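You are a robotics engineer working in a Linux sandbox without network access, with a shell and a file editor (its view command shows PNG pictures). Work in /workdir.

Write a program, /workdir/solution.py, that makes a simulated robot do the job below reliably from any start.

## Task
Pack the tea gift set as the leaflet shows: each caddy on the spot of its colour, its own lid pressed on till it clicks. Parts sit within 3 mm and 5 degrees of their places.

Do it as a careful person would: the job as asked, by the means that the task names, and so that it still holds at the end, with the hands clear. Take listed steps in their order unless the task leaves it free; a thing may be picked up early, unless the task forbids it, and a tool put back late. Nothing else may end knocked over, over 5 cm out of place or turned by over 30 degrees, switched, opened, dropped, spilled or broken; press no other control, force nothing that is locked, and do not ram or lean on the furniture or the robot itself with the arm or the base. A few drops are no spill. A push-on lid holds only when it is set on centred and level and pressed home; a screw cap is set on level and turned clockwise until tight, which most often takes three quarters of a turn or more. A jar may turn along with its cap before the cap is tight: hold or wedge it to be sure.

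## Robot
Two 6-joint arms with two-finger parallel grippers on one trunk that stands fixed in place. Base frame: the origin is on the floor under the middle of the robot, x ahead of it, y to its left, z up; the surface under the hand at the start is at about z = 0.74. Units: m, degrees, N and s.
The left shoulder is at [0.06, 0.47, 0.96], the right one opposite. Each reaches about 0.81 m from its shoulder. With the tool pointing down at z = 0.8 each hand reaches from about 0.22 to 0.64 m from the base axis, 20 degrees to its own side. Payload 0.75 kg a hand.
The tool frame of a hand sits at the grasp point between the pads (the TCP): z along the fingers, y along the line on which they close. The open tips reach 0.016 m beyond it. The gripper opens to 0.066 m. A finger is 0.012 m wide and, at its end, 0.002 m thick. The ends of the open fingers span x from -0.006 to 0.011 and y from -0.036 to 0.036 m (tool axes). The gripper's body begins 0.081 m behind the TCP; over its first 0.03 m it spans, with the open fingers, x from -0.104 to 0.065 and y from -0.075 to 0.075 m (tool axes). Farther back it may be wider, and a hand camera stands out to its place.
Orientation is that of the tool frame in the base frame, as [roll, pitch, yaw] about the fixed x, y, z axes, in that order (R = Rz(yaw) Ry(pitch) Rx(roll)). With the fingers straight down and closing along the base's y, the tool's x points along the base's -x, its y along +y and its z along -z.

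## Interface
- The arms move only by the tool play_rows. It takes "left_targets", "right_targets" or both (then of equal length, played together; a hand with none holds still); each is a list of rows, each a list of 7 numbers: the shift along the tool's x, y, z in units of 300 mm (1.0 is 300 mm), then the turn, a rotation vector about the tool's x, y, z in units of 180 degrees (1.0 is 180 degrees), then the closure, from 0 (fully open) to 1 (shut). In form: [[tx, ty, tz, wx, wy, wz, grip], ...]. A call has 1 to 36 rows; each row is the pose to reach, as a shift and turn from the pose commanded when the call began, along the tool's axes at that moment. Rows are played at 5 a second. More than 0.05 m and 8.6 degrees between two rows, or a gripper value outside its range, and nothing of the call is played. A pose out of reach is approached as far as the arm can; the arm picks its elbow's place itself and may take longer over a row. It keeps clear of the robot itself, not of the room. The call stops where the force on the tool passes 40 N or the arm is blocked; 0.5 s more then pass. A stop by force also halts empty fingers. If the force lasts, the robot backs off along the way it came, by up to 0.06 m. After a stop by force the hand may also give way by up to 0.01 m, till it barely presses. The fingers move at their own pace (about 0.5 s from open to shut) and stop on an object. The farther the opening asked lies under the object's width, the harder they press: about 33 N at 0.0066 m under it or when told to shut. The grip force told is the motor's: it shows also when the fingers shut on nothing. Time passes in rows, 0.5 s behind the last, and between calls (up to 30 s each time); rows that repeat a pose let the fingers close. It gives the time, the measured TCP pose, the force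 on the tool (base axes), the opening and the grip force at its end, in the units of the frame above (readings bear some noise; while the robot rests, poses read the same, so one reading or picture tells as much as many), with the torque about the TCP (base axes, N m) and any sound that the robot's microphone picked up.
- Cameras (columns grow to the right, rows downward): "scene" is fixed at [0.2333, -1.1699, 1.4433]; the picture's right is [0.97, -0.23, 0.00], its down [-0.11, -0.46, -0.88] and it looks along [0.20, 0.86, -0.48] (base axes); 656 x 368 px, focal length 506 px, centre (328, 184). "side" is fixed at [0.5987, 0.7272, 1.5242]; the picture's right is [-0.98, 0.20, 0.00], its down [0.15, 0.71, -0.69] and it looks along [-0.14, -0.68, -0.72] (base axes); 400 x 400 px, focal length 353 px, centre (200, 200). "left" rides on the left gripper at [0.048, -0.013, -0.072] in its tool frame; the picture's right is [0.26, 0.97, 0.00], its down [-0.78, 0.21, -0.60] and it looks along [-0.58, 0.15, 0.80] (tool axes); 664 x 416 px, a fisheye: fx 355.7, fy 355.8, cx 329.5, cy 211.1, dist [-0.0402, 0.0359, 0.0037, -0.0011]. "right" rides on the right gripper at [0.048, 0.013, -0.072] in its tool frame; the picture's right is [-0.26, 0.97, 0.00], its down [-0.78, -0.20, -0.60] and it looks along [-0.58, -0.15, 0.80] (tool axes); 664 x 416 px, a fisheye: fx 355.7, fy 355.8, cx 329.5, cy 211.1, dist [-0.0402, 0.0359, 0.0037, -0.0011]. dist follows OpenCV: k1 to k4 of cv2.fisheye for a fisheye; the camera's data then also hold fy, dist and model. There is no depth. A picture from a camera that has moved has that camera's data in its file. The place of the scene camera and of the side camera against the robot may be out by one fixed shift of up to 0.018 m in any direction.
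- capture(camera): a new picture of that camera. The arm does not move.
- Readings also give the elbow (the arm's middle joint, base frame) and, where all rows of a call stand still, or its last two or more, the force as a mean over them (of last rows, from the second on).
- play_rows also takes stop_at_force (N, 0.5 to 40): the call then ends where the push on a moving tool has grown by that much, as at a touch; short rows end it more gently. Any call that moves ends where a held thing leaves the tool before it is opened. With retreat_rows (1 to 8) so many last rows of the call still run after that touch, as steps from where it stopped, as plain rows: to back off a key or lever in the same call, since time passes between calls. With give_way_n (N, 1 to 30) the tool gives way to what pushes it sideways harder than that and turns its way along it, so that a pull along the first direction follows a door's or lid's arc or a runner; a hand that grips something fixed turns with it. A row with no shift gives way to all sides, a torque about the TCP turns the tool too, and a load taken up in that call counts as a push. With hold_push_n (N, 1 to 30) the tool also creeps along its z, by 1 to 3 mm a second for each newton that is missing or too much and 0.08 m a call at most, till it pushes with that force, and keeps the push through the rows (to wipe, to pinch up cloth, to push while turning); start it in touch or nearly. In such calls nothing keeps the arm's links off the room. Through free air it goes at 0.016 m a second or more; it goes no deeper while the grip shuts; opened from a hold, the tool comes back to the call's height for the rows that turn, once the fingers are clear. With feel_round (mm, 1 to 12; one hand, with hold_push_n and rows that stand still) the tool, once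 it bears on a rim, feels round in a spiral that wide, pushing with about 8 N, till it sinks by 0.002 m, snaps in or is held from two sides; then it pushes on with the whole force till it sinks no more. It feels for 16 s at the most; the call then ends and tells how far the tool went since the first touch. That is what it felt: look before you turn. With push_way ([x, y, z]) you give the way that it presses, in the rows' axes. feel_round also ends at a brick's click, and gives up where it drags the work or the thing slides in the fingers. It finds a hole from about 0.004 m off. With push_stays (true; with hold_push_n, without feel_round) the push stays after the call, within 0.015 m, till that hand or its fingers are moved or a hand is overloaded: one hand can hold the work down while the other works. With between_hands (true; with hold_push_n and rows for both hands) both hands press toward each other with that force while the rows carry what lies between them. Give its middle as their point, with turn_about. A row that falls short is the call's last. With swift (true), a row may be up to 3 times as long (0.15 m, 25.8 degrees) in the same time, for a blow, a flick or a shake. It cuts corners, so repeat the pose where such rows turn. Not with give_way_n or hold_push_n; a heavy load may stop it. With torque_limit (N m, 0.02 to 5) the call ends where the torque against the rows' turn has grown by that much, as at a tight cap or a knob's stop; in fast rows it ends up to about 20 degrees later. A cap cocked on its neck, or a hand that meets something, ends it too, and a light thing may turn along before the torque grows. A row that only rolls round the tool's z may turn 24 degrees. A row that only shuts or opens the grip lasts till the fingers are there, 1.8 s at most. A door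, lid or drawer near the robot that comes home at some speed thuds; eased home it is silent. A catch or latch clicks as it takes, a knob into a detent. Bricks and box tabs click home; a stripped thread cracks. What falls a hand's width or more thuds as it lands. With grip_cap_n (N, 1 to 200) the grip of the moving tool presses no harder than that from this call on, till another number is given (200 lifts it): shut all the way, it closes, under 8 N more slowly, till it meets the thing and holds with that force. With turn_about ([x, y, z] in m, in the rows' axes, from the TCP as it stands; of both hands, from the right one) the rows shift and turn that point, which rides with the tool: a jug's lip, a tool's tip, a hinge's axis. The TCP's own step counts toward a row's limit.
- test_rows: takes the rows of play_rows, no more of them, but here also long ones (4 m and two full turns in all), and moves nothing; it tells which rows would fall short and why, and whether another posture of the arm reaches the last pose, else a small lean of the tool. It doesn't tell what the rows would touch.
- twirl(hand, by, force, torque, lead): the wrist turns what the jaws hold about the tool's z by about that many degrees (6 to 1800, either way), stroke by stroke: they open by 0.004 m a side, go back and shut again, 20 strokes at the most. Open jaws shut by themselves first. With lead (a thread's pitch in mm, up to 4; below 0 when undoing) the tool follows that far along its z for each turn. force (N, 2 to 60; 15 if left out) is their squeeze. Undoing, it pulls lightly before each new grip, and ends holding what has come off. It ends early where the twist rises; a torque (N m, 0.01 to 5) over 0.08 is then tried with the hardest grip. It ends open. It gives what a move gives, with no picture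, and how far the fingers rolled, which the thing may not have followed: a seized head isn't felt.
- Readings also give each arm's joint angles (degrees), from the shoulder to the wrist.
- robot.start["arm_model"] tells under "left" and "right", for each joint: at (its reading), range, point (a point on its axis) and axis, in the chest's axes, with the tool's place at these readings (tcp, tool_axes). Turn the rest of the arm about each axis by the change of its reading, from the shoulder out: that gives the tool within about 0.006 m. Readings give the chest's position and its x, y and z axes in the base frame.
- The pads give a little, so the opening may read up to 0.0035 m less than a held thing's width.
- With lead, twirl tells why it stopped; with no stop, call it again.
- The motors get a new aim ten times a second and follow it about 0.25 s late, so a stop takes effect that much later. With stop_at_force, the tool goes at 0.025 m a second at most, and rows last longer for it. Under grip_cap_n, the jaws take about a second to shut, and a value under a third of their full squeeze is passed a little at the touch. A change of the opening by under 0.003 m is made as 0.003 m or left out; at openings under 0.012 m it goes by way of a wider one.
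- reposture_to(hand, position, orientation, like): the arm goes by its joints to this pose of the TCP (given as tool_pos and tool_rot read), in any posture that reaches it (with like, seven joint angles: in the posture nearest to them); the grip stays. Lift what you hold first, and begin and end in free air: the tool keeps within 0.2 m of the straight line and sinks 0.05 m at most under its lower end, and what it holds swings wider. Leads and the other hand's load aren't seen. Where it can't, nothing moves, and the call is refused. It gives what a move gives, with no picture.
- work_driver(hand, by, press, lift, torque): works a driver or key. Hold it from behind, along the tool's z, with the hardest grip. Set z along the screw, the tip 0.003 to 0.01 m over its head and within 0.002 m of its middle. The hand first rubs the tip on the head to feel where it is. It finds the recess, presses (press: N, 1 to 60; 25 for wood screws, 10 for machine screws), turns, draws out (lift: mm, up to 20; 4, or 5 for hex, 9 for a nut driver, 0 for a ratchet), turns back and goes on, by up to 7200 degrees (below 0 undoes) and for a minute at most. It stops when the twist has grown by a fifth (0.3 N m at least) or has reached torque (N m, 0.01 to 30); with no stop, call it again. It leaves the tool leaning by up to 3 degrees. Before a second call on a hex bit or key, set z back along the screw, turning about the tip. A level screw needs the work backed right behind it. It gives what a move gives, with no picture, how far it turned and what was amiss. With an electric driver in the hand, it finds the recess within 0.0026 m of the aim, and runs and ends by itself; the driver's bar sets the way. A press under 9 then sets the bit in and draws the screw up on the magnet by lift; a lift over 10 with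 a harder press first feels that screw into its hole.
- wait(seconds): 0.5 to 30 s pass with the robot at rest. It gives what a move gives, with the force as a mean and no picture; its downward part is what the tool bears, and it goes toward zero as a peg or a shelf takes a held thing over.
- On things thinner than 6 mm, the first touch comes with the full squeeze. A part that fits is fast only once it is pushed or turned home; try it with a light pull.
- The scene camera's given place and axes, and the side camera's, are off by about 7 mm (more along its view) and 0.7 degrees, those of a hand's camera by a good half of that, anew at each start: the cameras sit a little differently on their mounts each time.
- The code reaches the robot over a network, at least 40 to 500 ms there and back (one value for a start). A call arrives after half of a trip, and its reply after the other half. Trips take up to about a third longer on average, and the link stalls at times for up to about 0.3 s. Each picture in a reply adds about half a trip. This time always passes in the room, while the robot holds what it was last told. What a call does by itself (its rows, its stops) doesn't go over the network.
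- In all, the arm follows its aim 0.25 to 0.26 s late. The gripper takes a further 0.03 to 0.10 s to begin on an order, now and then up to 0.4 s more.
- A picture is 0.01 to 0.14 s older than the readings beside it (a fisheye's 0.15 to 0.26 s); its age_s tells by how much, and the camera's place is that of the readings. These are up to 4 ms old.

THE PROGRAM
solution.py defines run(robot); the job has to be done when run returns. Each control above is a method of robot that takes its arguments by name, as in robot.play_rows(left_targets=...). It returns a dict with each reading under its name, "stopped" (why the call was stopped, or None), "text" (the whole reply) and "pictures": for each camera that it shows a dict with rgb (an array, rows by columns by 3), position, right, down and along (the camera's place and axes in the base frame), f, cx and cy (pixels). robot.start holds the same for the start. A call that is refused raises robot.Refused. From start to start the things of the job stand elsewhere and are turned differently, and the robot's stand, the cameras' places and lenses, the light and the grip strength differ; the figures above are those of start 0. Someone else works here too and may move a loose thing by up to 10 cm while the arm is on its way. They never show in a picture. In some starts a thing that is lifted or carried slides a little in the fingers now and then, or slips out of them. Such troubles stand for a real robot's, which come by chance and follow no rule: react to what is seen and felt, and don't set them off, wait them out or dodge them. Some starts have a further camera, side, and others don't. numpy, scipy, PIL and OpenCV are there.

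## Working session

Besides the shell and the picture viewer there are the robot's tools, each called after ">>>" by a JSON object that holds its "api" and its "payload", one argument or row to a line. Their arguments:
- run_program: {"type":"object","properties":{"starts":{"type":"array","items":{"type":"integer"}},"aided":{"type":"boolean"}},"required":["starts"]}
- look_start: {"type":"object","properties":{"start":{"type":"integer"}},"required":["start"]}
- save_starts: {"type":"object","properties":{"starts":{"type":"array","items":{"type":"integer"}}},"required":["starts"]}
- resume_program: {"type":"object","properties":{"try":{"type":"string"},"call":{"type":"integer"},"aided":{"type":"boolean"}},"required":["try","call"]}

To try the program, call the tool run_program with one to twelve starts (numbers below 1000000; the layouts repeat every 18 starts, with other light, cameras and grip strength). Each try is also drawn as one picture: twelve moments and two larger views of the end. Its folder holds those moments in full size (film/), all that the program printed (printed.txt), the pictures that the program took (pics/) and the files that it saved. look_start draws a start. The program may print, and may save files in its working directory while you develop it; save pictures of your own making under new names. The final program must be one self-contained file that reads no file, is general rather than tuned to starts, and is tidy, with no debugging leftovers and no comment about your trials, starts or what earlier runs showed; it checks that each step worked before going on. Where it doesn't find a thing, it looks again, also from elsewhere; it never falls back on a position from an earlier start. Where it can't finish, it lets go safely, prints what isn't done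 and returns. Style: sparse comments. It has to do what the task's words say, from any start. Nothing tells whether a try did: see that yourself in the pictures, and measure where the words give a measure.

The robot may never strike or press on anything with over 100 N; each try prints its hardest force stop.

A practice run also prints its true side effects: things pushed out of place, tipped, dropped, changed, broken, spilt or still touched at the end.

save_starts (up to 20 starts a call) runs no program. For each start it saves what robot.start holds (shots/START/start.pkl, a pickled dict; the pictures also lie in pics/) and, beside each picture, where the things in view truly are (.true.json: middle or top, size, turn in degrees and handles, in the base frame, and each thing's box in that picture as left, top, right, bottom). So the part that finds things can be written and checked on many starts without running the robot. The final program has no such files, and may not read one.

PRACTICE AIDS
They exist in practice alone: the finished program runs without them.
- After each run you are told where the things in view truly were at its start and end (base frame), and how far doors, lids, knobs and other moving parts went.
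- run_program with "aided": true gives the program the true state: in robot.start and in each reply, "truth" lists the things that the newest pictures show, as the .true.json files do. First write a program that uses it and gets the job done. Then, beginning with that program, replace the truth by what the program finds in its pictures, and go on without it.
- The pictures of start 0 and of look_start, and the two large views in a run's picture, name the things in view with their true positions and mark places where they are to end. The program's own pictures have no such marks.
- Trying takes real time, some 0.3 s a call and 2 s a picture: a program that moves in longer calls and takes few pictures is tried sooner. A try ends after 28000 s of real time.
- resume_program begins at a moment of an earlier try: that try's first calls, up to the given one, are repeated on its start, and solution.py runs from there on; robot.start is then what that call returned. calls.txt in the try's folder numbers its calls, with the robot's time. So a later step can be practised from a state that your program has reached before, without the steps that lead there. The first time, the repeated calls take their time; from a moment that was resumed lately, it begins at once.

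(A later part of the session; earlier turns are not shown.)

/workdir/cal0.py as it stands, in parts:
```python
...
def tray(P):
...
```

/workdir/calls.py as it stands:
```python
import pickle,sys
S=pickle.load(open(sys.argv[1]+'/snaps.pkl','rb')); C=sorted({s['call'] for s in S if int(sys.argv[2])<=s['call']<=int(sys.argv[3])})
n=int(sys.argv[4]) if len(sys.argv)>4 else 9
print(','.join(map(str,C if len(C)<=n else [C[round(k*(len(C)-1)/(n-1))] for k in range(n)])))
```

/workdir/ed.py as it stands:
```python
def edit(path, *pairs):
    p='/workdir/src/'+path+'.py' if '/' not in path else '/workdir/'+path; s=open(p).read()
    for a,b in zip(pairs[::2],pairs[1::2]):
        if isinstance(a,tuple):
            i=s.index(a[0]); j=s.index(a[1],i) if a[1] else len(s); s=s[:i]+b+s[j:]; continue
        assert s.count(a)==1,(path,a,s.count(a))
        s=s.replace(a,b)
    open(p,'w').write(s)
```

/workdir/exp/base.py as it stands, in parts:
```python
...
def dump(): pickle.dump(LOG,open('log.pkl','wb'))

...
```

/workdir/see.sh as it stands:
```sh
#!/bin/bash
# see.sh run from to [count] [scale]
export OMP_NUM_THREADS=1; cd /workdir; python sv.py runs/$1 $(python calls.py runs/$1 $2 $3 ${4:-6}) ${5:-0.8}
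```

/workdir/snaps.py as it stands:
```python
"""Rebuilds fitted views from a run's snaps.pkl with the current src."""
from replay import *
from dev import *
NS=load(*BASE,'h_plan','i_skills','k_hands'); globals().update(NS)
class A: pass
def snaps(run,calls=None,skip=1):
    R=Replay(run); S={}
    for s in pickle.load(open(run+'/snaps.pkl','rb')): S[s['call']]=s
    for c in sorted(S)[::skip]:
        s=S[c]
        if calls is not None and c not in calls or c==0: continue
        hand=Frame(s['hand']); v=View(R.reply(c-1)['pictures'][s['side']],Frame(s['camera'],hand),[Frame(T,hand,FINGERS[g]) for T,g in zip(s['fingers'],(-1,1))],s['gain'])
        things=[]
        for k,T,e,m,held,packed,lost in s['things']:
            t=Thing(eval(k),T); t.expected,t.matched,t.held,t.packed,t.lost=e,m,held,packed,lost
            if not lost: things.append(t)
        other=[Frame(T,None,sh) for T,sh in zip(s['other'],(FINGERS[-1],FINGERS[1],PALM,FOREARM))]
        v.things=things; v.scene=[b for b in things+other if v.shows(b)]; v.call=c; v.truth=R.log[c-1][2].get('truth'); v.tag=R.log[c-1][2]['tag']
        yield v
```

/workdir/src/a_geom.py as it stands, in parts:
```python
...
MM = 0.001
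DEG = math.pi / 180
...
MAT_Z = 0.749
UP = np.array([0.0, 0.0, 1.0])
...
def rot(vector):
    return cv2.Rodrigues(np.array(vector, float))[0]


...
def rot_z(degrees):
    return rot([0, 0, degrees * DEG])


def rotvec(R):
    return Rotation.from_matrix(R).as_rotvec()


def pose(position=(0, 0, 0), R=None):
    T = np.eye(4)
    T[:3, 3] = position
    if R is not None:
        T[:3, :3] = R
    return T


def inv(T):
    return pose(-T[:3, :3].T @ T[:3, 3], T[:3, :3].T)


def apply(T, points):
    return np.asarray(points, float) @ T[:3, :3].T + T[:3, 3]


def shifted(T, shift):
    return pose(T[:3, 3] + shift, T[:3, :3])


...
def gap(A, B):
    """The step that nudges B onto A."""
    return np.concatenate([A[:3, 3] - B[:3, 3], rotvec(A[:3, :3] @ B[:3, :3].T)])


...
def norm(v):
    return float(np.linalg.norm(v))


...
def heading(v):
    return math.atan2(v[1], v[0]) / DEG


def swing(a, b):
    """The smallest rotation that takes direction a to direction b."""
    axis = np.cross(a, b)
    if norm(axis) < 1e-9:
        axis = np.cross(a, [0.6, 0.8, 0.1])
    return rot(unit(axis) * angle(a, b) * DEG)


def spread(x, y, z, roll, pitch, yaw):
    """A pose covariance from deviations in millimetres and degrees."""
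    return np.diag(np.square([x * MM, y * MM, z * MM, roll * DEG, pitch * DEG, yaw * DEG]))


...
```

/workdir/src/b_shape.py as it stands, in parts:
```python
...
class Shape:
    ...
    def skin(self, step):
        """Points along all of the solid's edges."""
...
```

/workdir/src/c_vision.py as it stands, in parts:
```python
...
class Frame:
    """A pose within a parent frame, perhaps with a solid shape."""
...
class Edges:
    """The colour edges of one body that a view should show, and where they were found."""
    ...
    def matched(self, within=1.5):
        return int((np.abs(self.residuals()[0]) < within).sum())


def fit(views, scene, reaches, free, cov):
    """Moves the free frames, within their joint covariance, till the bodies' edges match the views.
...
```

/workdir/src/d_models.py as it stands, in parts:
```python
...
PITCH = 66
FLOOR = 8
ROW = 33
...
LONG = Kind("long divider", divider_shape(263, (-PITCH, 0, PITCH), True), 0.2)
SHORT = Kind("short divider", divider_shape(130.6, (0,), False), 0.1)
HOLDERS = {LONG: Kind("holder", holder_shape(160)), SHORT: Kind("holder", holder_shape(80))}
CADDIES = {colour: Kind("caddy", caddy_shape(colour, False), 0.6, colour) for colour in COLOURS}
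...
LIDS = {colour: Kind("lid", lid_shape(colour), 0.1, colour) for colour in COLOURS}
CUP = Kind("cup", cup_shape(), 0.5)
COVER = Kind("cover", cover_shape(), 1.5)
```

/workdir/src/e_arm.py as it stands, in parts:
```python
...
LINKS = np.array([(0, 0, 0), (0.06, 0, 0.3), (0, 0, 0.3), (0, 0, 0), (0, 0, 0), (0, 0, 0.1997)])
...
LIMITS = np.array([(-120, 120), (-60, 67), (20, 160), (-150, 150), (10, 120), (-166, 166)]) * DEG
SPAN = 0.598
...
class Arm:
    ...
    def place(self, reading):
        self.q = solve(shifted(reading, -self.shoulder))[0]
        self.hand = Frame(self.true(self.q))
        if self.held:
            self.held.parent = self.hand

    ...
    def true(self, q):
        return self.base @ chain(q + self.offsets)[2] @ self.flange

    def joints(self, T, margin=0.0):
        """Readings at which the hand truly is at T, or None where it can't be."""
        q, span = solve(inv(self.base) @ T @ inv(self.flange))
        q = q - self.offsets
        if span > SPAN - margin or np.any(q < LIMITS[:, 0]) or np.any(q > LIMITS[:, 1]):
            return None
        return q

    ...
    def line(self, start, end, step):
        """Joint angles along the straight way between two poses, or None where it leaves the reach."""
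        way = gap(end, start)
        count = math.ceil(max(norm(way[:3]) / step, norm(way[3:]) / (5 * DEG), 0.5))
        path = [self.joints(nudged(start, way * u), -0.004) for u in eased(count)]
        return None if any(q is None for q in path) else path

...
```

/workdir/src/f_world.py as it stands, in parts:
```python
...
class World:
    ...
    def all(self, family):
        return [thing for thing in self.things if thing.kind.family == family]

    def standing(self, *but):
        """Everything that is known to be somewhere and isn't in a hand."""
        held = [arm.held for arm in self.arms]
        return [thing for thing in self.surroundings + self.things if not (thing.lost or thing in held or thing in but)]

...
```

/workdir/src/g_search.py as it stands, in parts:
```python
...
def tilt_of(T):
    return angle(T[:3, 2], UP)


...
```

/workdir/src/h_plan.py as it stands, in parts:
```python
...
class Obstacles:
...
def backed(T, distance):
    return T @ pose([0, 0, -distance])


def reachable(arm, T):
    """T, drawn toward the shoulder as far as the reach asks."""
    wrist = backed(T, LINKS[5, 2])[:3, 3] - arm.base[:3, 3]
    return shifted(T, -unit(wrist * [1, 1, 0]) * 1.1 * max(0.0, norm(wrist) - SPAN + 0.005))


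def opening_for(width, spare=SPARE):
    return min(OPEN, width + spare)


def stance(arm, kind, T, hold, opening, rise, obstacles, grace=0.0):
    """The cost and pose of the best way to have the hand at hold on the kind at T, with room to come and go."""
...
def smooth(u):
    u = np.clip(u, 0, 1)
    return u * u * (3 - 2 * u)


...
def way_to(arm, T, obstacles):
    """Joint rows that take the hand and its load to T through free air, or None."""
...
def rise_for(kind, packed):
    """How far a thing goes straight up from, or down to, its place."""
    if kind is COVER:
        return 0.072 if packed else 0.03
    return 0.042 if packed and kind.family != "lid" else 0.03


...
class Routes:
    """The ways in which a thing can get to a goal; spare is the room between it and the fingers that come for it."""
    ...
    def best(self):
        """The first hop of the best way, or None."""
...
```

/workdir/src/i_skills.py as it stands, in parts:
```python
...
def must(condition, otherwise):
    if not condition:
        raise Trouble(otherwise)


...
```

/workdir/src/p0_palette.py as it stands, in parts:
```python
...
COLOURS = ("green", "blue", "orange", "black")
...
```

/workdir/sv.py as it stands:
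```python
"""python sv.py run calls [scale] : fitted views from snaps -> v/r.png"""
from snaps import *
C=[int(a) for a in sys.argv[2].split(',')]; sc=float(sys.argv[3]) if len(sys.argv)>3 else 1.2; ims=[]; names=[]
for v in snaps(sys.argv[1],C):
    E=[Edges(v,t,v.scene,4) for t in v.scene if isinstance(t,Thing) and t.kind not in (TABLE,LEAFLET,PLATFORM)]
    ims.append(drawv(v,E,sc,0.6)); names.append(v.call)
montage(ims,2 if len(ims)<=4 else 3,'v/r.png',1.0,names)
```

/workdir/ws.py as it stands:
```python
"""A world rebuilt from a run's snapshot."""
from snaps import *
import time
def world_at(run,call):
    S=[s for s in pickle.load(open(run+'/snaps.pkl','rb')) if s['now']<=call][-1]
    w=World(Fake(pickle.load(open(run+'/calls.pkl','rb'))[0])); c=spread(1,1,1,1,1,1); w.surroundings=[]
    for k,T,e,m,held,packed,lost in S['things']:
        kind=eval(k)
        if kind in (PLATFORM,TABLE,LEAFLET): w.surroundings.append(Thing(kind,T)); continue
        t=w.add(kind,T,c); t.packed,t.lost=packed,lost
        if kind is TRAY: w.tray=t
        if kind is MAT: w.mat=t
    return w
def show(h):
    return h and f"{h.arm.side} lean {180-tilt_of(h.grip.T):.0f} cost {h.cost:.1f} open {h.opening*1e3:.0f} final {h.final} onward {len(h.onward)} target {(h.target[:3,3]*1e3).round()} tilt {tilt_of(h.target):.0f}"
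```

```bash
cd /workdir && export OMP_NUM_THREADS=1 && cat > t79.py <<'E'
"""carry heights over all kinds"""
from ws import *
import sys
G=way_to.__globals__; out=[]
for run in sys.argv[2:]:
    w=world_at(run,70)
    for t in w.things:
        if t.kind in HOLDERS: t.packed=False
    P=[(LONG,0,0,90),(SHORT,0,-PITCH,0),(SHORT,0,PITCH,0),*[(CADDIES[c],ROW,(1.5-k)*PITCH,0) for k,c in enumerate(COLOURS)],*[(LIDS[c],ROW,(1.5-k)*PITCH,0) for k,c in enumerate(COLOURS)],(CUP,-ROW,.5*PITCH,0),(COVER,0,0,90)]
    for kind,x,y,yaw in P:
        goal=w.tray.T@pose(np.multiply([x,y,FLOOR+47.5*(kind.family=='lid')],MM),rot_z(yaw))
        for th in [t for t in w.things if t.kind is kind and not t.packed][:1+3*(kind is CUP)]:
            G['RANDOM'].bit_generator.state=np.random.default_rng(1).bit_generator.state
            hop=Routes(w,th,goal).best()
            if not hop or hop.onward: continue
            arm=hop.arm; T0=th.T
            q=arm.joints(reachable(arm,shifted(hop.hand,.03*UP))); arm.q=q; arm.hand=Frame(arm.true(q)); arm.width=hop.grip.width
            th.T,th.parent,arm.held=inv(hop.hand)@th.T,arm.hand,th
            rise=rise_for(kind,hop.final); ob=Obstacles(w.standing())
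            hand=stance(arm,kind,hop.target,inv(th.T),opening_for(arm.width),rise,ob,1.5*MM)[1]
            t=time.process_time(); p=way_to(arm,shifted(hand,rise*UP),ob); t=time.process_time()-t
            load=apply(th.T,th.shape.skin(.015))
            if p:
                Hs=[arm.true(q) for q in p]; low=[apply(H,load)[:,2].min()-MAT_Z for H in Hs]
                tilt=max(tilt_of(H@th.T) for H in Hs)-max(tilt_of(T0),tilt_of(hop.target))
                out.append((run[5:],kind.name,kind.family,len(p),t,max(low)*1e3,np.mean(low)*1e3,tilt,min(apply(H,load)[:,0].min() for H in Hs)))
            else: out.append((run[5:],kind.name,kind.family,0,t,0,0,0,0)); print(run,kind.name,'no way')
            th.T,th.parent,arm.held=T0,None,None
pickle.dump(out,open(sys.argv[1],'wb'))
for f in sorted({o[2] for o in out}):
    A=np.array([o[3:] for o in out if o[2]==f and o[3]]); print(f"{f:14}",len(A),'rows, s, top, mean, tilt, minx: mean',A.mean(0).round(2),'max',A.max(0).round(1),'minx',A[:,-1].min().round(3))
E
R="runs/032_start50{04,05,06,07,08,09,10,11,12,13,14,15} runs/031_start4193 runs/031_start4066"; time python t79.py /tmp/old.pkl $(eval echo $R) | head -20
```

```text
caddy          44 rows, s, top, mean, tilt, minx: mean [ 21.55   0.25 131.8   93.32   0.06   0.4 ] max [ 34.    5.4 192.4 123.6   2.8   0.6] minx 0.271
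cover          14 rows, s, top, mean, tilt, minx: mean [ 31.71   0.15 204.39 137.82   0.01   0.34] max [ 46.    0.3 280.3 186.8   0.1   0.4] minx 0.256
cup            56 rows, s, top, mean, tilt, minx: mean [ 22.29   0.12 139.63  97.37   0.     0.41] max [ 46.    0.2 195.4 126.7   0.    0.5] minx 0.275
lid            50 rows, s, top, mean, tilt, minx: mean [ 23.06   0.12 148.91 102.97   0.01   0.4 ] max [ 35.    0.2 221.  142.    0.1   0.6] minx 0.272
long divider   14 rows, s, top, mean, tilt, minx: mean [ 5.    0.06 65.42 56.37 -0.15  0.54] max [ 40.    0.2 195.3 130.3   0.1   0.6] minx 0.401
short divider  28 rows, s, top, mean, tilt, minx: mean [ 23.46   0.12 134.85  98.94   0.     0.39] max [ 29.    0.1 137.6 103.9   0.    0.5] minx 0.327
real	1m54.561s
user	1m54.289s
sys	0m0.134s
```

```bash
cd /workdir && export OMP_NUM_THREADS=1 && cat > /tmp/e.py <<'E'
from ed import edit
edit('h_plan',('def arcs(','def way_to('),
'''def plateau(ramp):
    return smooth(SHARES / ramp) * smooth((1 - SHARES) / ramp)


def progress(lifted):
    return smooth((SHARES - 0.15) / 0.7) if lifted else SHARES


def arcs(start, end):
    """Joint paths from start to end, the flattest first."""
    for lift, tuck in ((0, 0), (4, 0), (9, 0), (15, 0), (23, 0), (33, 0), (45, 0), (25, 20), (40, 30), (55, 45)):
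        path = start + np.outer(progress(lift), end - start)
        path[:, 1] -= lift * DEG * plateau(0.3)
        path[:, 2] += tuck * DEG * plateau(0.4)
        if np.all((path > LIMITS[:, 0]) & (path < LIMITS[:, 1])) or not lift:
            yield list(path)


def level_arcs(arm, start, end):
    """Joint paths on which the wrist keeps one height and the hand tips no more than it has to, the lowest first."""
    first, last = arm.true(start), arm.true(end)
    change = last[:3, :3] @ first[:3, :3].T
    tipping = swing(change.T @ UP, UP)
    twist = heading((change @ tipping.T)[:, 0])
    polar = np.array([(heading(wrist), norm(wrist[:2]), wrist[2]) for wrist in (arm.wrist(first), arm.wrist(last))])
    for lift, turn in itertools.product(np.arange(0, 0.2, 0.01), (twist, twist - math.copysign(360, twist))):
        path = []
        for share, raised in zip(progress(lift), plateau(0.3) * (lift > 0)):
            azimuth, radius, height = polar[0] + share * (polar[1] - polar[0])
            height += raised * (polar[:, 2].max() + lift - height)
            wrist = arm.base[:3, 3] + rot_z(azimuth) @ [min(radius, math.sqrt(SPAN ** 2 - height ** 2)), 0, height]
            R = rot_z(share * turn) @ rot(share * rotvec(tipping)) @ first[:3, :3]
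            path.append(arm.joints(backed(pose(wrist, R), -LINKS[5, 2]), -0.004))
        if all(q is not None for q in path) and np.abs(np.diff(path, axis=0)).max() < 35 * DEG:
            yield path


def paths(arm, T, level):
    """Joint paths to T: plain arcs first, then arcs with a straight rise before and a straight descent after."""
    here = arm.true(arm.q)
    for rises in ((0, 0), (0.04, 0), (0, 0.04), (0.04, 0.04), (0.09, 0.09)):
        out, back = (arm.line(H, reachable(arm, shifted(H, rise * UP)), 0.012) for H, rise in zip((here, T), rises))
        if out and back:
            for arc in level_arcs(arm, out[-1], back[-1]) if level else arcs(out[-1], back[-1]):
                yield [*out, *arc, *back[::-1], arm.joints(T)]


''',
'SPARE = 16 * MM\n','SPARE = 16 * MM\nSHARES = np.linspace(0, 1, 41)[1:]\n',
'''    wrist = backed(T, LINKS[5, 2])[:3, 3] - arm.base[:3, 3]
''','''    wrist = arm.wrist(T)
''',
'norm(backed(hand, LINKS[5, 2])[:3, 3] - arm.base[:3, 3]) < SPAN','norm(arm.wrist(hand)) < SPAN',
'(0.09 if steep else 0.075)','(0.085 if steep else 0.075)',
'''    # A load may slide and hang lower than it is thought to, so it goes high and comes down steeply where it can.
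    for steady, steep in ((True, True), (True, False)) * bool(arm.held) + ((False, False),):
        for path in paths(arm, T, steady):''','''    # A load may slide and hang lower than it is thought to, so it rises and comes down steeply where it can.
    for level, steep in ((True, True), (True, False)) * bool(arm.held) + ((False, False),):
        for path in paths(arm, T, level):''')
edit('e_arm','''    def joints(self, T, margin=0.0):''','''    def wrist(self, T):
        """Where the wrist is from the shoulder when the hand is at T."""
        return T[:3, 3] - LINKS[5, 2] * T[:3, 2] - self.base[:3, 3]

    def joints(self, T, margin=0.0):''')
E
python /tmp/e.py; R="runs/032_start50{04,05,06,07,08,09,10,11,12,13,14,15} runs/031_start4193 runs/031_start4066"; time python t79.py /tmp/new.pkl $(eval echo $R) | head -20; python - <<'E'
import pickle
A,B=(pickle.load(open(f'/tmp/{n}.pkl','rb')) for n in('old','new'))
for a,b in zip(A,B):
    if b[5]>115 or b[4]>1.5 or b[7]>1: print(a[:2],[round(x,1) for x in a[3:8]],[round(x,1) for x in b[3:8]])
E
```

```text
caddy          44 rows, s, top, mean, tilt, minx: mean [19.7   0.16 91.75 75.98  0.    0.41] max [ 33.    0.3 125.   88.1   0.    0.6] minx 0.281
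cover          14 rows, s, top, mean, tilt, minx: mean [ 32.07   1.31 168.03 118.52   8.16   0.36] max [ 44.    4.5 211.7 144.5  34.5   0.4] minx 0.297
cup            56 rows, s, top, mean, tilt, minx: mean [20.38  0.16 96.1  79.18  0.    0.42] max [ 45.    0.3 165.4  96.    0.    0.5] minx 0.286
lid            50 rows, s, top, mean, tilt, minx: mean [20.92  0.13 95.96 80.81  0.01  0.41] max [ 32.    0.3 120.9  97.3   0.1   0.6] minx 0.28
long divider   14 rows, s, top, mean, tilt, minx: mean [ 5.    0.06 57.89 52.91 -0.14  0.54] max [40.   0.1 90.  82.   0.1  0.6] minx 0.403
short divider  28 rows, s, top, mean, tilt, minx: mean [21.61  0.14 90.   78.97  0.    0.4 ] max [28.   0.2 90.  80.9  0.   0.5] minx 0.331
('032_start5004', 'cover') [29, 0.1, np.float64(213.5), np.float64(138.2), 0.0] [26, 0.2, np.float64(120.0), np.float64(103.6), 0.0]
('032_start5005', 'blue caddy') [21, 0.1, np.float64(135.2), np.float64(95.4), 0.0] [20, 0.3, np.float64(125.0), np.float64(88.1), 0.0]
('032_start5005', 'cup') [36, 0.1, np.float64(179.4), np.float64(113.5), 0.0] [33, 0.3, np.float64(152.7), np.float64(94.1), 0.0]
('032_start5005', 'cover') [22, 0.1, np.float64(159.1), np.float64(111.6), 0.0] [29, 0.2, np.float64(180.0), np.float64(133.3), 0.0]
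('032_start5006', 'cover') [26, 0.1, np.float64(160.4), np.float64(112.6), 0.0] [26, 0.2, np.float64(120.0), np.float64(104.2), 0.0]
('032_start5007', 'cover') [34, 0.2, np.float64(215.2), np.float64(150.9), 0.0] [36, 3.8, np.float64(211.7), np.float64(124.7), 23.3]
('032_start5008', 'cover') [46, 0.2, np.float64(277.0), np.float64(185.2), 0.0] [43, 4.5, np.float64(205.2), np.float64(113.0), 32.0]
('032_start5009', 'cover') [43, 0.1, np.float64(280.3), np.float64(186.8), 0.0] [40, 3.8, np.float64(208.5), np.float64(123.2), 24.5]
('032_start5011', 'cover') [32, 0.1, np.float64(215.4), np.float64(148.7), 0.0] [33, 0.3, np.float64(189.9), np.float64(138.8), 0.0]
('032_start5012', 'cover') [26, 0.2, np.float64(213.5), np.float64(136.7), 0.0] [31, 0.3, np.float64(200.0), np.float64(144.5), 0.0]
('032_start5013', 'cup') [40, 0.2, np.float64(144.2), np.float64(98.8), 0.0] [40, 0.3, np.float64(151.8), np.float64(96.0), 0.0]
('032_start5013', 'cover') [29, 0.2, np.float64(211.7), np.float64(139.6), 0.0] [32, 0.3, np.float64(199.9), np.float64(144.5), 0.0]
('032_start5014', 'blue lid') [26, 0.1, np.float64(167.6), np.float64(113.4), -0.0] [25, 0.1, np.float64(120.3), np.float64(95.7), -0.0]
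('032_start5014', 'cover') [46, 0.3, np.float64(215.7), np.float64(148.0), 0.1] [44, 4.0, np.float64(207.0), np.float64(115.8), 34.5]
('032_start5015', 'green lid') [29, 0.1, np.float64(167.2), np.float64(118.1), -0.0] [27, 0.2, np.float64(120.9), np.float64(97.3), -0.0]
('032_start5015', 'cover') [24, 0.2, np.float64(159.0), np.float64(113.7), 0.0] [29, 0.4, np.float64(179.9), np.float64(132.6), 0.0]
('031_start4193', 'cup') [31, 0.2, np.float64(137.3), np.float64(91.4), 0.0] [31, 0.3, np.float64(165.4), np.float64(95.1), 0.0]
('031_start4066', 'cover') [25, 0.1, np.float64(161.2), np.float64(114.2), 0.0] [27, 0.3, np.float64(150.0), np.float64(120.1), 0.0]
real	2m8.428s
user	2m8.188s
sys	0m0.117s
```

```bash
cd /workdir && export OMP_NUM_THREADS=1 && cat > /tmp/e.py <<'E'
from ed import edit
edit('h_plan',
'''    for lift, turn in itertools.product(np.arange(0, 0.2, 0.01), (twist, twist - math.copysign(360, twist))):
''','''    lifts = (*np.arange(0, 0.08, 0.01), 0.09, 0.11, 0.14, 0.18)
    for lift, tuck, turn in itertools.product(lifts, (0, 0.05, 0.1), (twist, twist - math.copysign(360, twist))):
''',
'''            wrist = arm.base[:3, 3] + rot_z(azimuth) @ [min(radius, math.sqrt(SPAN ** 2 - height ** 2)), 0, height]
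''','''            radius = min(radius - raised * tuck, math.sqrt(SPAN ** 2 - height ** 2))
            wrist = arm.base[:3, 3] + rot_z(azimuth) @ [radius, 0, height]
''')
E
python /tmp/e.py; R="runs/032_start50{04,05,06,07,08,09,10,11,12,13,14,15} runs/031_start4193 runs/031_start4066"; time python t79.py /tmp/new.pkl $(eval echo $R) | head -20; python - <<'E'
import pickle
A,B=(pickle.load(open(f'/tmp/{n}.pkl','rb')) for n in('old','new'))
for a,b in zip(A,B):
    if b[5]>115 or b[4]>1.5 or b[7]>1: print(a[:2],[round(float(x),2) for x in a[3:9]],[round(float(x),2) for x in b[3:9]])
E
```

```text
caddy          44 rows, s, top, mean, tilt, minx: mean [19.7   0.37 91.75 75.98  0.    0.41] max [ 33.    0.6 125.   88.1   0.    0.6] minx 0.281
cover          14 rows, s, top, mean, tilt, minx: mean [ 31.14   0.55 152.13 120.57   0.01   0.34] max [ 50.    1.3 260.  183.5   0.1   0.4] minx 0.258
cup            56 rows, s, top, mean, tilt, minx: mean [20.39  0.36 96.27 79.28  0.    0.42] max [ 45.    0.7 175.  100.8   0.    0.5] minx 0.286
lid            50 rows, s, top, mean, tilt, minx: mean [20.92  0.31 95.96 80.81  0.01  0.41] max [ 32.    0.6 120.9  97.3   0.1   0.6] minx 0.28
long divider   14 rows, s, top, mean, tilt, minx: mean [ 5.    0.07 57.89 52.91 -0.14  0.54] max [40.   0.2 90.  82.   0.1  0.6] minx 0.403
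short divider  28 rows, s, top, mean, tilt, minx: mean [21.61  0.32 90.   78.97  0.    0.4 ] max [28.   0.4 90.  80.9  0.   0.5] minx 0.331
('032_start5004', 'cover') [29.0, 0.1, 213.52, 138.18, 0.0, 0.33] [26.0, 0.23, 120.01, 103.55, 0.0, 0.35]
('032_start5005', 'blue caddy') [21.0, 0.09, 135.25, 95.39, 0.0, 0.55] [20.0, 0.37, 124.96, 88.09, 0.0, 0.55]
('032_start5005', 'cup') [36.0, 0.13, 179.42, 113.46, 0.01, 0.31] [33.0, 0.72, 152.73, 94.1, 0.01, 0.31]
('032_start5005', 'cover') [22.0, 0.09, 159.09, 111.63, 0.0, 0.37] [24.0, 0.54, 149.98, 115.7, 0.0, 0.35]
('032_start5006', 'cover') [26.0, 0.13, 160.4, 112.57, 0.0, 0.31] [26.0, 0.34, 120.03, 104.16, 0.0, 0.32]
('032_start5007', 'cover') [34.0, 0.18, 215.17, 150.9, 0.0, 0.38] [34.0, 0.79, 189.92, 145.84, 0.0, 0.37]
('032_start5008', 'cover') [46.0, 0.15, 277.0, 185.2, 0.0, 0.26] [44.0, 0.68, 219.96, 169.06, 0.01, 0.27]
('032_start5009', 'cover') [43.0, 0.14, 280.3, 186.76, 0.0, 0.37] [44.0, 0.79, 259.97, 183.46, 0.01, 0.35]
('032_start5011', 'cover') [32.0, 0.1, 215.42, 148.66, 0.0, 0.42] [31.0, 0.71, 149.95, 119.78, 0.0, 0.42]
('032_start5012', 'cover') [26.0, 0.16, 213.49, 136.65, 0.0, 0.37] [24.0, 0.56, 149.98, 115.35, 0.0, 0.36]
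('032_start5013', 'cup') [40.0, 0.17, 144.17, 98.78, 0.0, 0.45] [40.0, 0.63, 151.84, 95.96, 0.01, 0.46]
('032_start5013', 'cover') [29.0, 0.16, 211.74, 139.58, 0.0, 0.35] [28.0, 0.58, 149.94, 119.2, 0.0, 0.34]
('032_start5014', 'blue lid') [26.0, 0.13, 167.56, 113.36, -0.0, 0.41] [25.0, 0.28, 120.25, 95.65, -0.0, 0.42]
('032_start5014', 'cover') [46.0, 0.31, 215.7, 147.95, 0.11, 0.27] [50.0, 1.27, 139.97, 114.01, 0.1, 0.26]
('032_start5015', 'green lid') [29.0, 0.12, 167.21, 118.07, -0.0, 0.49] [27.0, 0.38, 120.91, 97.33, -0.0, 0.49]
('032_start5015', 'cover') [24.0, 0.15, 159.04, 113.72, 0.0, 0.35] [25.0, 0.46, 149.96, 116.79, 0.0, 0.33]
('031_start4193', 'cup') [31.0, 0.16, 137.31, 91.43, 0.0, 0.4] [32.0, 0.46, 174.95, 100.85, 0.01, 0.41]
('031_start4066', 'cover') [25.0, 0.15, 161.15, 114.24, 0.0, 0.39] [27.0, 0.46, 150.02, 120.07, 0.0, 0.39]
real	2m42.042s
user	2m41.791s
sys	0m0.136s
```

```bash
cd /workdir && export OMP_NUM_THREADS=1 && cat > /tmp/e.py <<'E'
from ed import edit
edit('j_job','''            must(loose, f"the {kind.name} is not to be seen")
''','''            place.failures += 2 * (not loose)
            must(loose, f"the {kind.name} is not to be seen")
''')
E
python /tmp/e.py; awk -F'[][ ]' '$2>=335 && $2<=392' runs/032_start5014/dev.txt | cut -c1-190 | head -50; ./see.sh 032_start5014 346 366 6 0.7
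```

```text
[335 711s]   jaws 40 -> 46.9 32.9 [ 0.2  0.2  0.2  0.1  0.1 -0. ]
[337 713s]  hold 40/46 moved [-1.5 -0.1 -0.8  0.4 -0.2 -0.4] w 46.9 
[339 721s]  hold 37/44 moved [ 0.3 -0.  -0.5  0.1  0.2 -0.1] w 46.9 
[349 735s]   settle 10 [0.7 0.4] [ 0.   0.1 -0.3]
[350 735s]  hold 28/44 moved [-0.  -0.1  0.1  0.2 -0.  -0.1] w 46.9 
[354 741s]   settle 4 [ 0.7 -1.1] [ 0.1 -0.1  0.1]
[355 741s]  hold 31/45 moved [ 0.  -0.  -0.1  0.1  0.2 -0.1] w 46.9 
[356 745s]   press 12 [-0.2 -1.3  1.6  0.8 -1.3 -0.4] F [2.33, -2.83, 17.3] q [-42.  62.  44. -26.  30.  33.]
[357 748s]   press 20 [-1.  -0.6  1.1  1.3 -1.7 -0.9] F [-0.52, -1.58, 24.78] q [-42.  62.  44. -26.  30.  34.]
[358 751s]   press 27 [-1.8  0.4 -1.   1.9 -1.7 -0.9] F [6.01, -7.02, 31.33] q [-42.  62.  45. -25.  30.  33.]
[358 751s] TROUBLE the orange lid doesn't click
[359 753s]   settle 1 [ 0.8 -2.2] [ 0.1  0.2 -0.2]
[361 755s]  hold 30/42 moved [-8.5  3.3  8.4 -6.8 23.4 -4. ] w 46.7 
[361 755s] TROUBLE the orange lid can't be set down in this grip
[361 755s] TROUBLE the orange lid can't be set down in this grip
[363 762s]  hold 27/41 moved [ 0.1 -0.  -0.2  0.1 -0.1  0. ] w 46.7 
[364 764s]   settle 1 [1.2 0.5] [0.1 0.  0.3]
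[365 764s]  hold 27/43 moved [ 0.2 -0.  -0.3  0.1 -0.1 -0. ] w 46.7 
[366 766s]   settle 1 [0.6 0.4] [-0.1  0.  -0. ]
[367 767s]   jaws 65 -> 64.8 0.2 [ 0.2  0.   0.1  0.  -0.1 -0.1]
[369 769s]  released 13/30 off [  1.8   1.3 -10.4  11.5  -3.6  -2.9] 
[374 784s] FOUND [('orange l', 396, -134, 0)] missing [] 2s
[376 798s]  vantage left tray True [474.  11. 874.]
[379 811s]  vantage right tray True [457. -43. 925.]
[381 815s]  vantage right orange caddy True [535. -84. 873.]
[384 829s]  vantage left orange caddy True [515.  -2. 871.]
[385 829s] NOT SEATED orange caddy [6.8 0.2 0. ] 69/84 
[385 829s] AUDIT [('long di', 0.4, '167/175'), ('short d', 0.3, '39/44'), ('short d', 0.6, '32/43'), ('short d', 1.0, '42/45'), ('green c', 0.9, '76/90'), ('blue ca', 0.7, '30/38'), ('orange
[385 829s] PICK orange caddy right lean 28 x -2 cost 1.0  open 64 tilt 0 final at [569. -42. 786.] q [39. 56. 52.  3. 44. -3.]
[388 842s]  watch 80/96 moved [-0.3  0.4  0.1 -0.  -0.   0. ] 
[390 844s]  watch 80/96 moved [-0.1 -0.   0.1  0.  -0.   0. ] 
[391 847s]   settle 1 [ 0.4 -0.7] [-0.2  0.1 -0.3]
[392 848s]   jaws 40 -> 46.5 33.0 [-0.4  0.1  0.3 -0.1  0.2  0. ]
```

View /workdir/v/r.png

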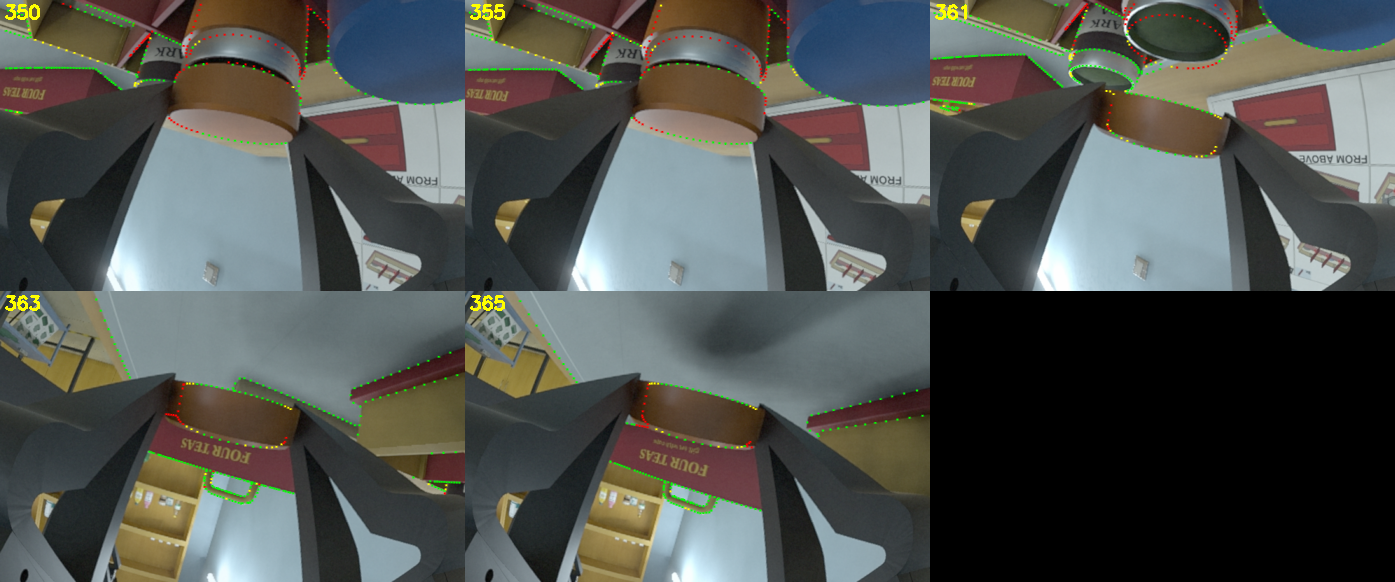

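```bash
cd /workdir && export OMP_NUM_THREADS=1 && grep -E "PICK|SITS|released|ADJUST" runs/032_start5014/dev.txt | awk -F'[][ ]' '$2>=190 && $2<=340' | cut -c1-170; python - <<'E'
import pickle,numpy as np
S=pickle.load(open('runs/032_start5014/snaps.pkl','rb'))
for s in S:
    if 225<s['call']<392:
        for k,T,e,m,held,packed,lost in s['things']:
            if k=="CADDIES['orange']" and e>8: print(s['call'],s['side'],(T[:3,3]*1e3).round(1),m,e,end=' | ')
E
```

```text
[199 441s]  released 73/74 off [0.4 0.2 0.  0.  0.  0. ] 
[199 441s] PICK orange caddy right lean 28 x -2 cost 0.3  open 64 tilt 0 final at [384.  87. 778.] q [60. 52. 62. -1. 38.  5.]
[214 494s] PICK orange caddy right lean 28 x -2 cost 0.4  open 64 tilt 0 final at [418.  48. 778.] q [54. 49. 68.  3. 35. -3.]
[237 531s]  released 83/96 off [ 0.1  1.   0.3 -0.  -0.   0. ] 
[237 531s] SITS orange caddy [1.1 0.2 0. ] 83/96 
[237 531s] PICK green caddy left lean 20 x -0 cost 0.2  open 64 tilt 0 final at [648. 336. 779.] q [-12.  48.  66.  -3.  45.   1.]
[253 562s] ADJUST green caddy 77/109 [ 1.2 -0.9  0.2] 
[261 572s]  released 92/106 off [ 0.7 -0.   0.2 -0.   0.   0. ] 
[261 572s] SITS green caddy [0.8 0.1 0. ] 92/106 
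[261 572s] PICK black caddy left lean 0 x 4 cost 1.7  open 64 tilt 0 relay [383.  87. 749.] at [304. 291. 779.] q [-36.  13. 130.  -2.  37.   7.]
[277 602s]  released 69/72 off [ 0.3  0.4  0.   0.   0.  -0. ] 
[277 602s] PICK black caddy right lean 20 x -0 cost 0.2  open 64 tilt 0 final at [384.  87. 778.] q [60. 58. 48. -1. 54.  5.]
[297 642s]  released 83/101 off [ 0.2 -0.5  0.1  0.1 -0.  -0. ] 
[297 642s] SITS black caddy [0.5 0.1 0.1] 83/101 
[297 642s] PICK blue lid left lean 28 x -2 cost 0.5  open 64 tilt 18 final at [441. 440. 754.] q [  -9.   26.  118.   18.   32. -104.]
[324 692s]  released 51/63 off [-0.   0.3  0.2 -0.   0.   0. ] 
[324 692s] SITS blue caddy [0.3 0.1 0. ] 51/63 
[324 692s] PICK orange lid left lean 47 x -6 cost 1.4  open 64 tilt 0 final at [403. 331. 756.] q [  2.  38. 111. -55.  61. 143.]
226 right [572.9 -49.4 799.1] 77 99 | 229 right [571.7 -49.7 763.3] 73 94 | 235 right [572.4 -47.4 757.3] 75 111 | 237 right [572.5 -47.4 757.3] 83 96 | 277 left [572.8 -47.4 757.3] 45 47 | 289 right [572.3 -46.8 757.3] 20 31 | 291 right [572.3 -46.7 757.4] 16 26 | 295 right [572.4 -46.7 757.4] 27 41 | 297 right [572.6 -46.8 757.4] 49 56 | 309 left [572.6 -47.  757.4] 28 42 | 318 left [572.6 -47.1 757.4] 17 31 | 322 left [572.7 -47.1 757.4] 37 42 | 324 left [572.7 -47.2 757.4] 41 58 | 339 left [572.4 -47.2 757.4] 38 64 | 350 left [572.3 -47.2 757.4] 7 45 | 355 left [572.3 -47.2 757.4] 6 46 | 361 left [572.5 -47.  757.4] 4 40 | 361 left [572.5 -47.  757.4] 5 47 | 374 right [571.8 -47.  757.5] 11 41 | 374 right [571.8 -46.9 757.5] 12 42 | 377 left [571.6 -47.2 757.5] 19 80 | 380 right [570.6 -45.  757.5] 20 59 | 382 right [568.4 -42.1 757.5] 75 89 | 385 left [568.6 -42.2 757.3] 69 84 | 388 right [568.5 -41.9 757.2] 80 96 | 390 right [568.4 -41.9 757.4] 80 96 |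 
```

```bash
cd /workdir && export OMP_NUM_THREADS=1 && python - <<'E'
import pickle,numpy as np
s,L=pickle.load(open('runs/032_start5014/calls.pkl','rb'))
for i in range(336,358):
    n,k,r=L[i]
    if n!='capture': print(i+1,n,r['tag'][1:],r.get('left_tool_pos'),r.get('left_tool_rot'),r.get('left_width'),r.get('left_ft_force'),len(k.get('left_targets',[])),r.get('heard'))
E
python sv.py runs/032_start5014 339,350 1.1
```

```text
338 play_rows ('place', 'carry', 'travel') [0.5699, -0.0442, 0.8612] [-175.5, 47.5, 125.8] 0.0469 [1.1, -0.2, 1.1] 32 None
340 play_rows ('place', 'line_up', 'settle') [0.5683, -0.0425, 0.8381] [-175.5, 47.3, 125.7] 0.0469 [0.7, -0.6, 2.6] 4 None
341 play_rows ('place', 'line_up', 'settle') [0.5692, -0.0419, 0.8376] [-175.6, 47.0, 125.9] 0.0469 [-7.2, 5.0, 1.3] 3 None
342 play_rows ('place', 'line_up', 'settle') [0.5699, -0.0426, 0.8382] [-175.9, 47.3, 125.5] 0.0469 [1.6, -1.3, -0.4] 3 None
343 play_rows ('place', 'line_up', 'settle') [0.5701, -0.0412, 0.8364] [-175.7, 47.2, 126.0] 0.0469 [5.7, -4.4, -3.3] 3 None
344 play_rows ('place', 'line_up', 'settle') [0.5691, -0.0408, 0.8334] [-175.4, 47.3, 126.2] 0.0469 [0.6, -1.3, -1.3] 3 None
345 play_rows ('place', 'line_up', 'settle') [0.5689, -0.041, 0.8334] [-175.4, 47.3, 126.1] 0.0469 [2.5, -1.2, 0.3] 3 None
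346 play_rows ('place', 'line_up', 'settle') [0.5681, -0.0405, 0.8326] [-175.2, 46.9, 126.1] 0.0469 [-4.6, 3.3, -0.1] 3 None
347 play_rows ('place', 'line_up', 'settle') [0.5686, -0.041, 0.8354] [-175.5, 46.9, 125.6] 0.0469 [3.9, -3.6, -1.6] 3 None
348 play_rows ('place', 'line_up', 'settle') [0.57, -0.0423, 0.8409] [-175.0, 47.2, 126.3] 0.0469 [4.7, -3.4, -2.3] 3 None
349 play_rows ('place', 'line_up', 'settle') [0.5701, -0.0422, 0.8407] [-175.6, 47.4, 125.5] 0.0469 [0.2, 1.1, 0.0] 3 None
351 play_rows ('place', 'line_up', 'settle') [0.5706, -0.0413, 0.8378] [-175.5, 47.6, 126.0] 0.0469 [-3.3, 3.0, 2.0] 3 None
352 play_rows ('place', 'line_up', 'settle') [0.5701, -0.0412, 0.8377] [-175.6, 47.3, 125.8] 0.0469 [-5.8, 3.8, 1.2] 3 None
353 play_rows ('place', 'line_up', 'settle') [0.5703, -0.0412, 0.8382] [-175.9, 47.3, 125.4] 0.0469 [-4.2, 3.3, 0.3] 3 None
354 play_rows ('place', 'line_up', 'settle') [0.5707, -0.0414, 0.8392] [-176.2, 47.5, 125.2] 0.0469 [-6.5, 4.6, 1.2] 3 None
356 play_rows ('place', 'press') [0.5705, -0.0435, 0.8295] [-178.5, 47.6, 123.1] 0.0469 [3.5, -3.1, 16.3] 10 None
357 play_rows ('place', 'press') [0.5697, -0.0428, 0.829] [-179.5, 47.4, 121.9] 0.0469 [-0.2, -0.9, 24.9] 11 None
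358 play_rows ('place', 'press') [0.5689, -0.0419, 0.8269] [-180.0, 46.9, 121.6] 0.0467 [6.9, -7.7, 32.5] 14 None
```

View /workdir/v/r.png

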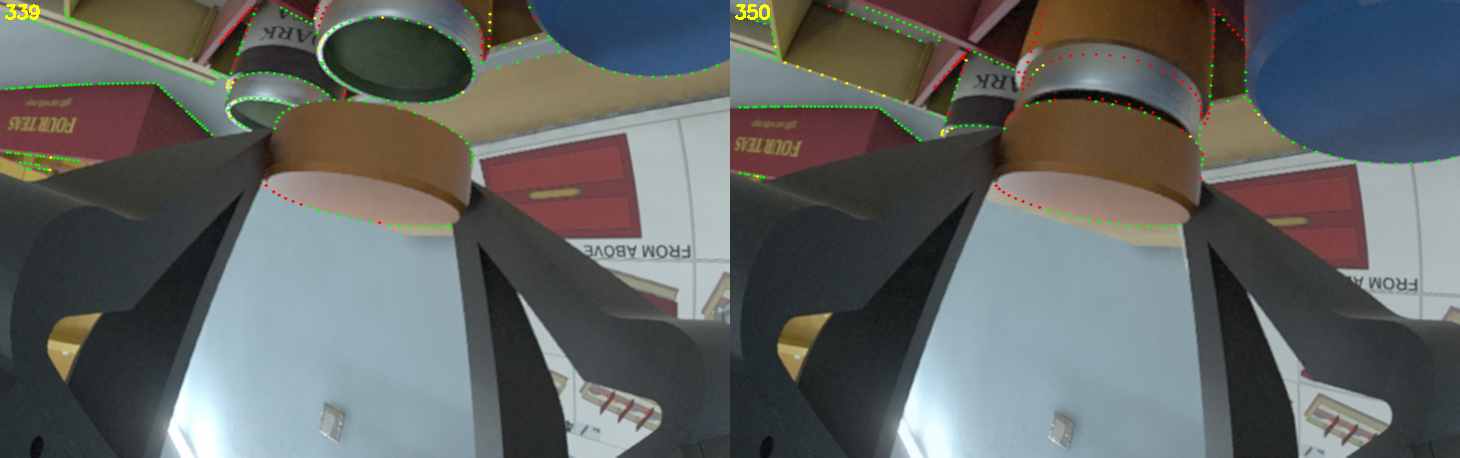

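```bash
cd /workdir && export OMP_NUM_THREADS=1 && grep -l "doesn't click" runs/02[3-9]*/dev.txt runs/03*/dev.txt; cat > t80.py <<'E'
"""caddy share at the last look before a lid is pressed; dip of the hand during the line-up"""
import pickle,glob,os,numpy as np
A=[]
for run in sorted(glob.glob('runs/02[3-9]_start*')+glob.glob('runs/03*_start*')):
    if not os.path.exists(run+'/snaps.pkl'): continue
    s,L=pickle.load(open(run+'/calls.pkl','rb')); S={x['call']:x for x in pickle.load(open(run+'/snaps.pkl','rb'))}
    for i,(n,k,r) in enumerate(L):
        if r['tag'][-1]=='press' and L[i-1][0]=='capture' and 'line_up' in L[i-1][2]['tag'] and i in S:
            x=S[i]; lid=[t for t in x['things'] if t[4] and t[0].startswith('LIDS')]
            if not lid: continue
            c=[t for t in x['things'] if t[0]==lid[0][0].replace('LIDS','CADDIES')][0]; side=x['side']
            Z=[]; j=i-1
            while 'line_up' in L[j][2]['tag']:
                if L[j][0]!='capture': Z.append(L[j][2][side+'_tool_pos'][2])
                j-=1
            A.append((c[3]/(c[2]+5),c[2],(min(Z)-Z[0])*1e3,len(Z),run[5:],i,lid[0][0]))
print(len(A))
for a in sorted(A)[:14]: print([round(v,2) if isinstance(v,float) else v for v in a])
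print('dips',np.percentile([a[2] for a in A],[0,1,5,10,25,50]).round(1),'nudges',np.percentile([a[3] for a in A],[50,75,90,99]))
E
python t80.py
```

```text
runs/024_start919/dev.txt
runs/032_start5014/dev.txt
260
[0.12, 46, -6.6, 14, '032_start5014', 355, "LIDS['orange']"]
[0.18, 50, 0.0, 1, '032_start5005', 386, "LIDS['orange']"]
[0.2, 40, -6.1, 26, '029_start2020', 395, "LIDS['orange']"]
[0.2, 55, 0.0, 2, '032_start5011', 408, "LIDS['orange']"]
[0.22, 50, -3.0, 9, '023_start208', 307, "LIDS['blue']"]
[0.23, 43, -3.5, 9, '028_start2020', 319, "LIDS['orange']"]
[0.24, 46, -2.4, 10, '027_start1079', 409, "LIDS['orange']"]
[0.24, 40, -2.5, 3, '029_start3001', 355, "LIDS['orange']"]
[0.26, 52, -2.4, 4, '032_start5004', 296, "LIDS['blue']"]
[0.28, 49, 0.0, 1, '027_start1069', 349, "LIDS['orange']"]
[0.28, 45, -3.2, 9, '030_start2033', 515, "LIDS['green']"]
[0.28, 52, -2.6, 6, '028_start2023', 402, "LIDS['orange']"]
[0.28, 48, -0.5, 2, '028_start1069', 359, "LIDS['orange']"]
[0.33, 44, -0.6, 2, '027_start1068', 365, "LIDS['orange']"]
dips [-7.4 -6.1 -3.6 -3.3 -2.4 -1. ] nudges [ 3.    4.    9.   16.41]
```

```bash
cd /workdir && export OMP_NUM_THREADS=1 && cat > t81.py <<'E'
"""better_fit of the caddy at the last look before pressing"""
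from ws import *
for run,call in [('032_start5014',355),('032_start5014',350),('032_start5005',386),('029_start2020',395),('032_start5011',408),('023_start208',307),('028_start2020',319),('027_start1079',409),('029_start3001',355),('032_start5004',296),('027_start1069',349),('030_start2033',515),('028_start2023',402),('028_start1069',359),('027_start1068',365)]:
    for v in snaps('runs/'+run,[call]):
        lid=[t for t in v.things if t.held][0]; c=[t for t in v.things if t.kind is CADDIES[lid.kind.colour]][0]
        others=[b for b in v.scene if b is not c]
        e0=Edges(v,c,v.scene,3)
        out=[]
        for reach in (25,):
            trial=Frame(c.T,None,c.shape)
            e=fit([v],[trial,*others],{trial:reach},[trial],spread(4,4,.15,.1,.1,1))[0][0]
            out.append((e.matched(),e.expected,(gap(trial.T,c.T)[:3]*1e3).round(1)))
        print(run,call,c.matched,c.expected,out)
E
python t81.py
```

```text
032_start5014 355 6 46 [(30, 58, array([-3.1,  2.2,  0. ]))]
032_start5014 350 7 45 [(33, 61, array([-3.2,  2.4,  0.1]))]
032_start5005 386 10 50 [(9, 35, array([11. , -0.3,  0. ]))]
029_start2020 395 9 40 [(27, 53, array([-2.8,  3. ,  0. ]))]
032_start5011 408 12 55 [(13, 55, array([-0.5, -0.1, -0. ]))]
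023_start208 307 12 50 [(43, 51, array([-1.2,  1. ,  0.1]))]
028_start2020 319 11 43 [(15, 52, array([-0.3,  1. , -0. ]))]
027_start1079 409 12 46 [(23, 53, array([-1.2,  1. , -0. ]))]
029_start3001 355 11 40 [(19, 44, array([-0.1,  0.8,  0. ]))]
032_start5004 296 15 52 [(33, 50, array([-0.5,  0.9,  0.1]))]
027_start1069 349 15 49 [(15, 49, array([0. , 0.1, 0. ]))]
030_start2033 515 14 45 [(41, 47, array([-1.3,  1.1,  0.1]))]
028_start2023 402 16 52 [(13, 40, array([3.8, 3.1, 0. ]))]
028_start1069 359 15 48 [(13, 48, array([0.1, 0.1, 0. ]))]
027_start1068 365 16 44 [(19, 47, array([-0.1, -0. ,  0. ]))]
```

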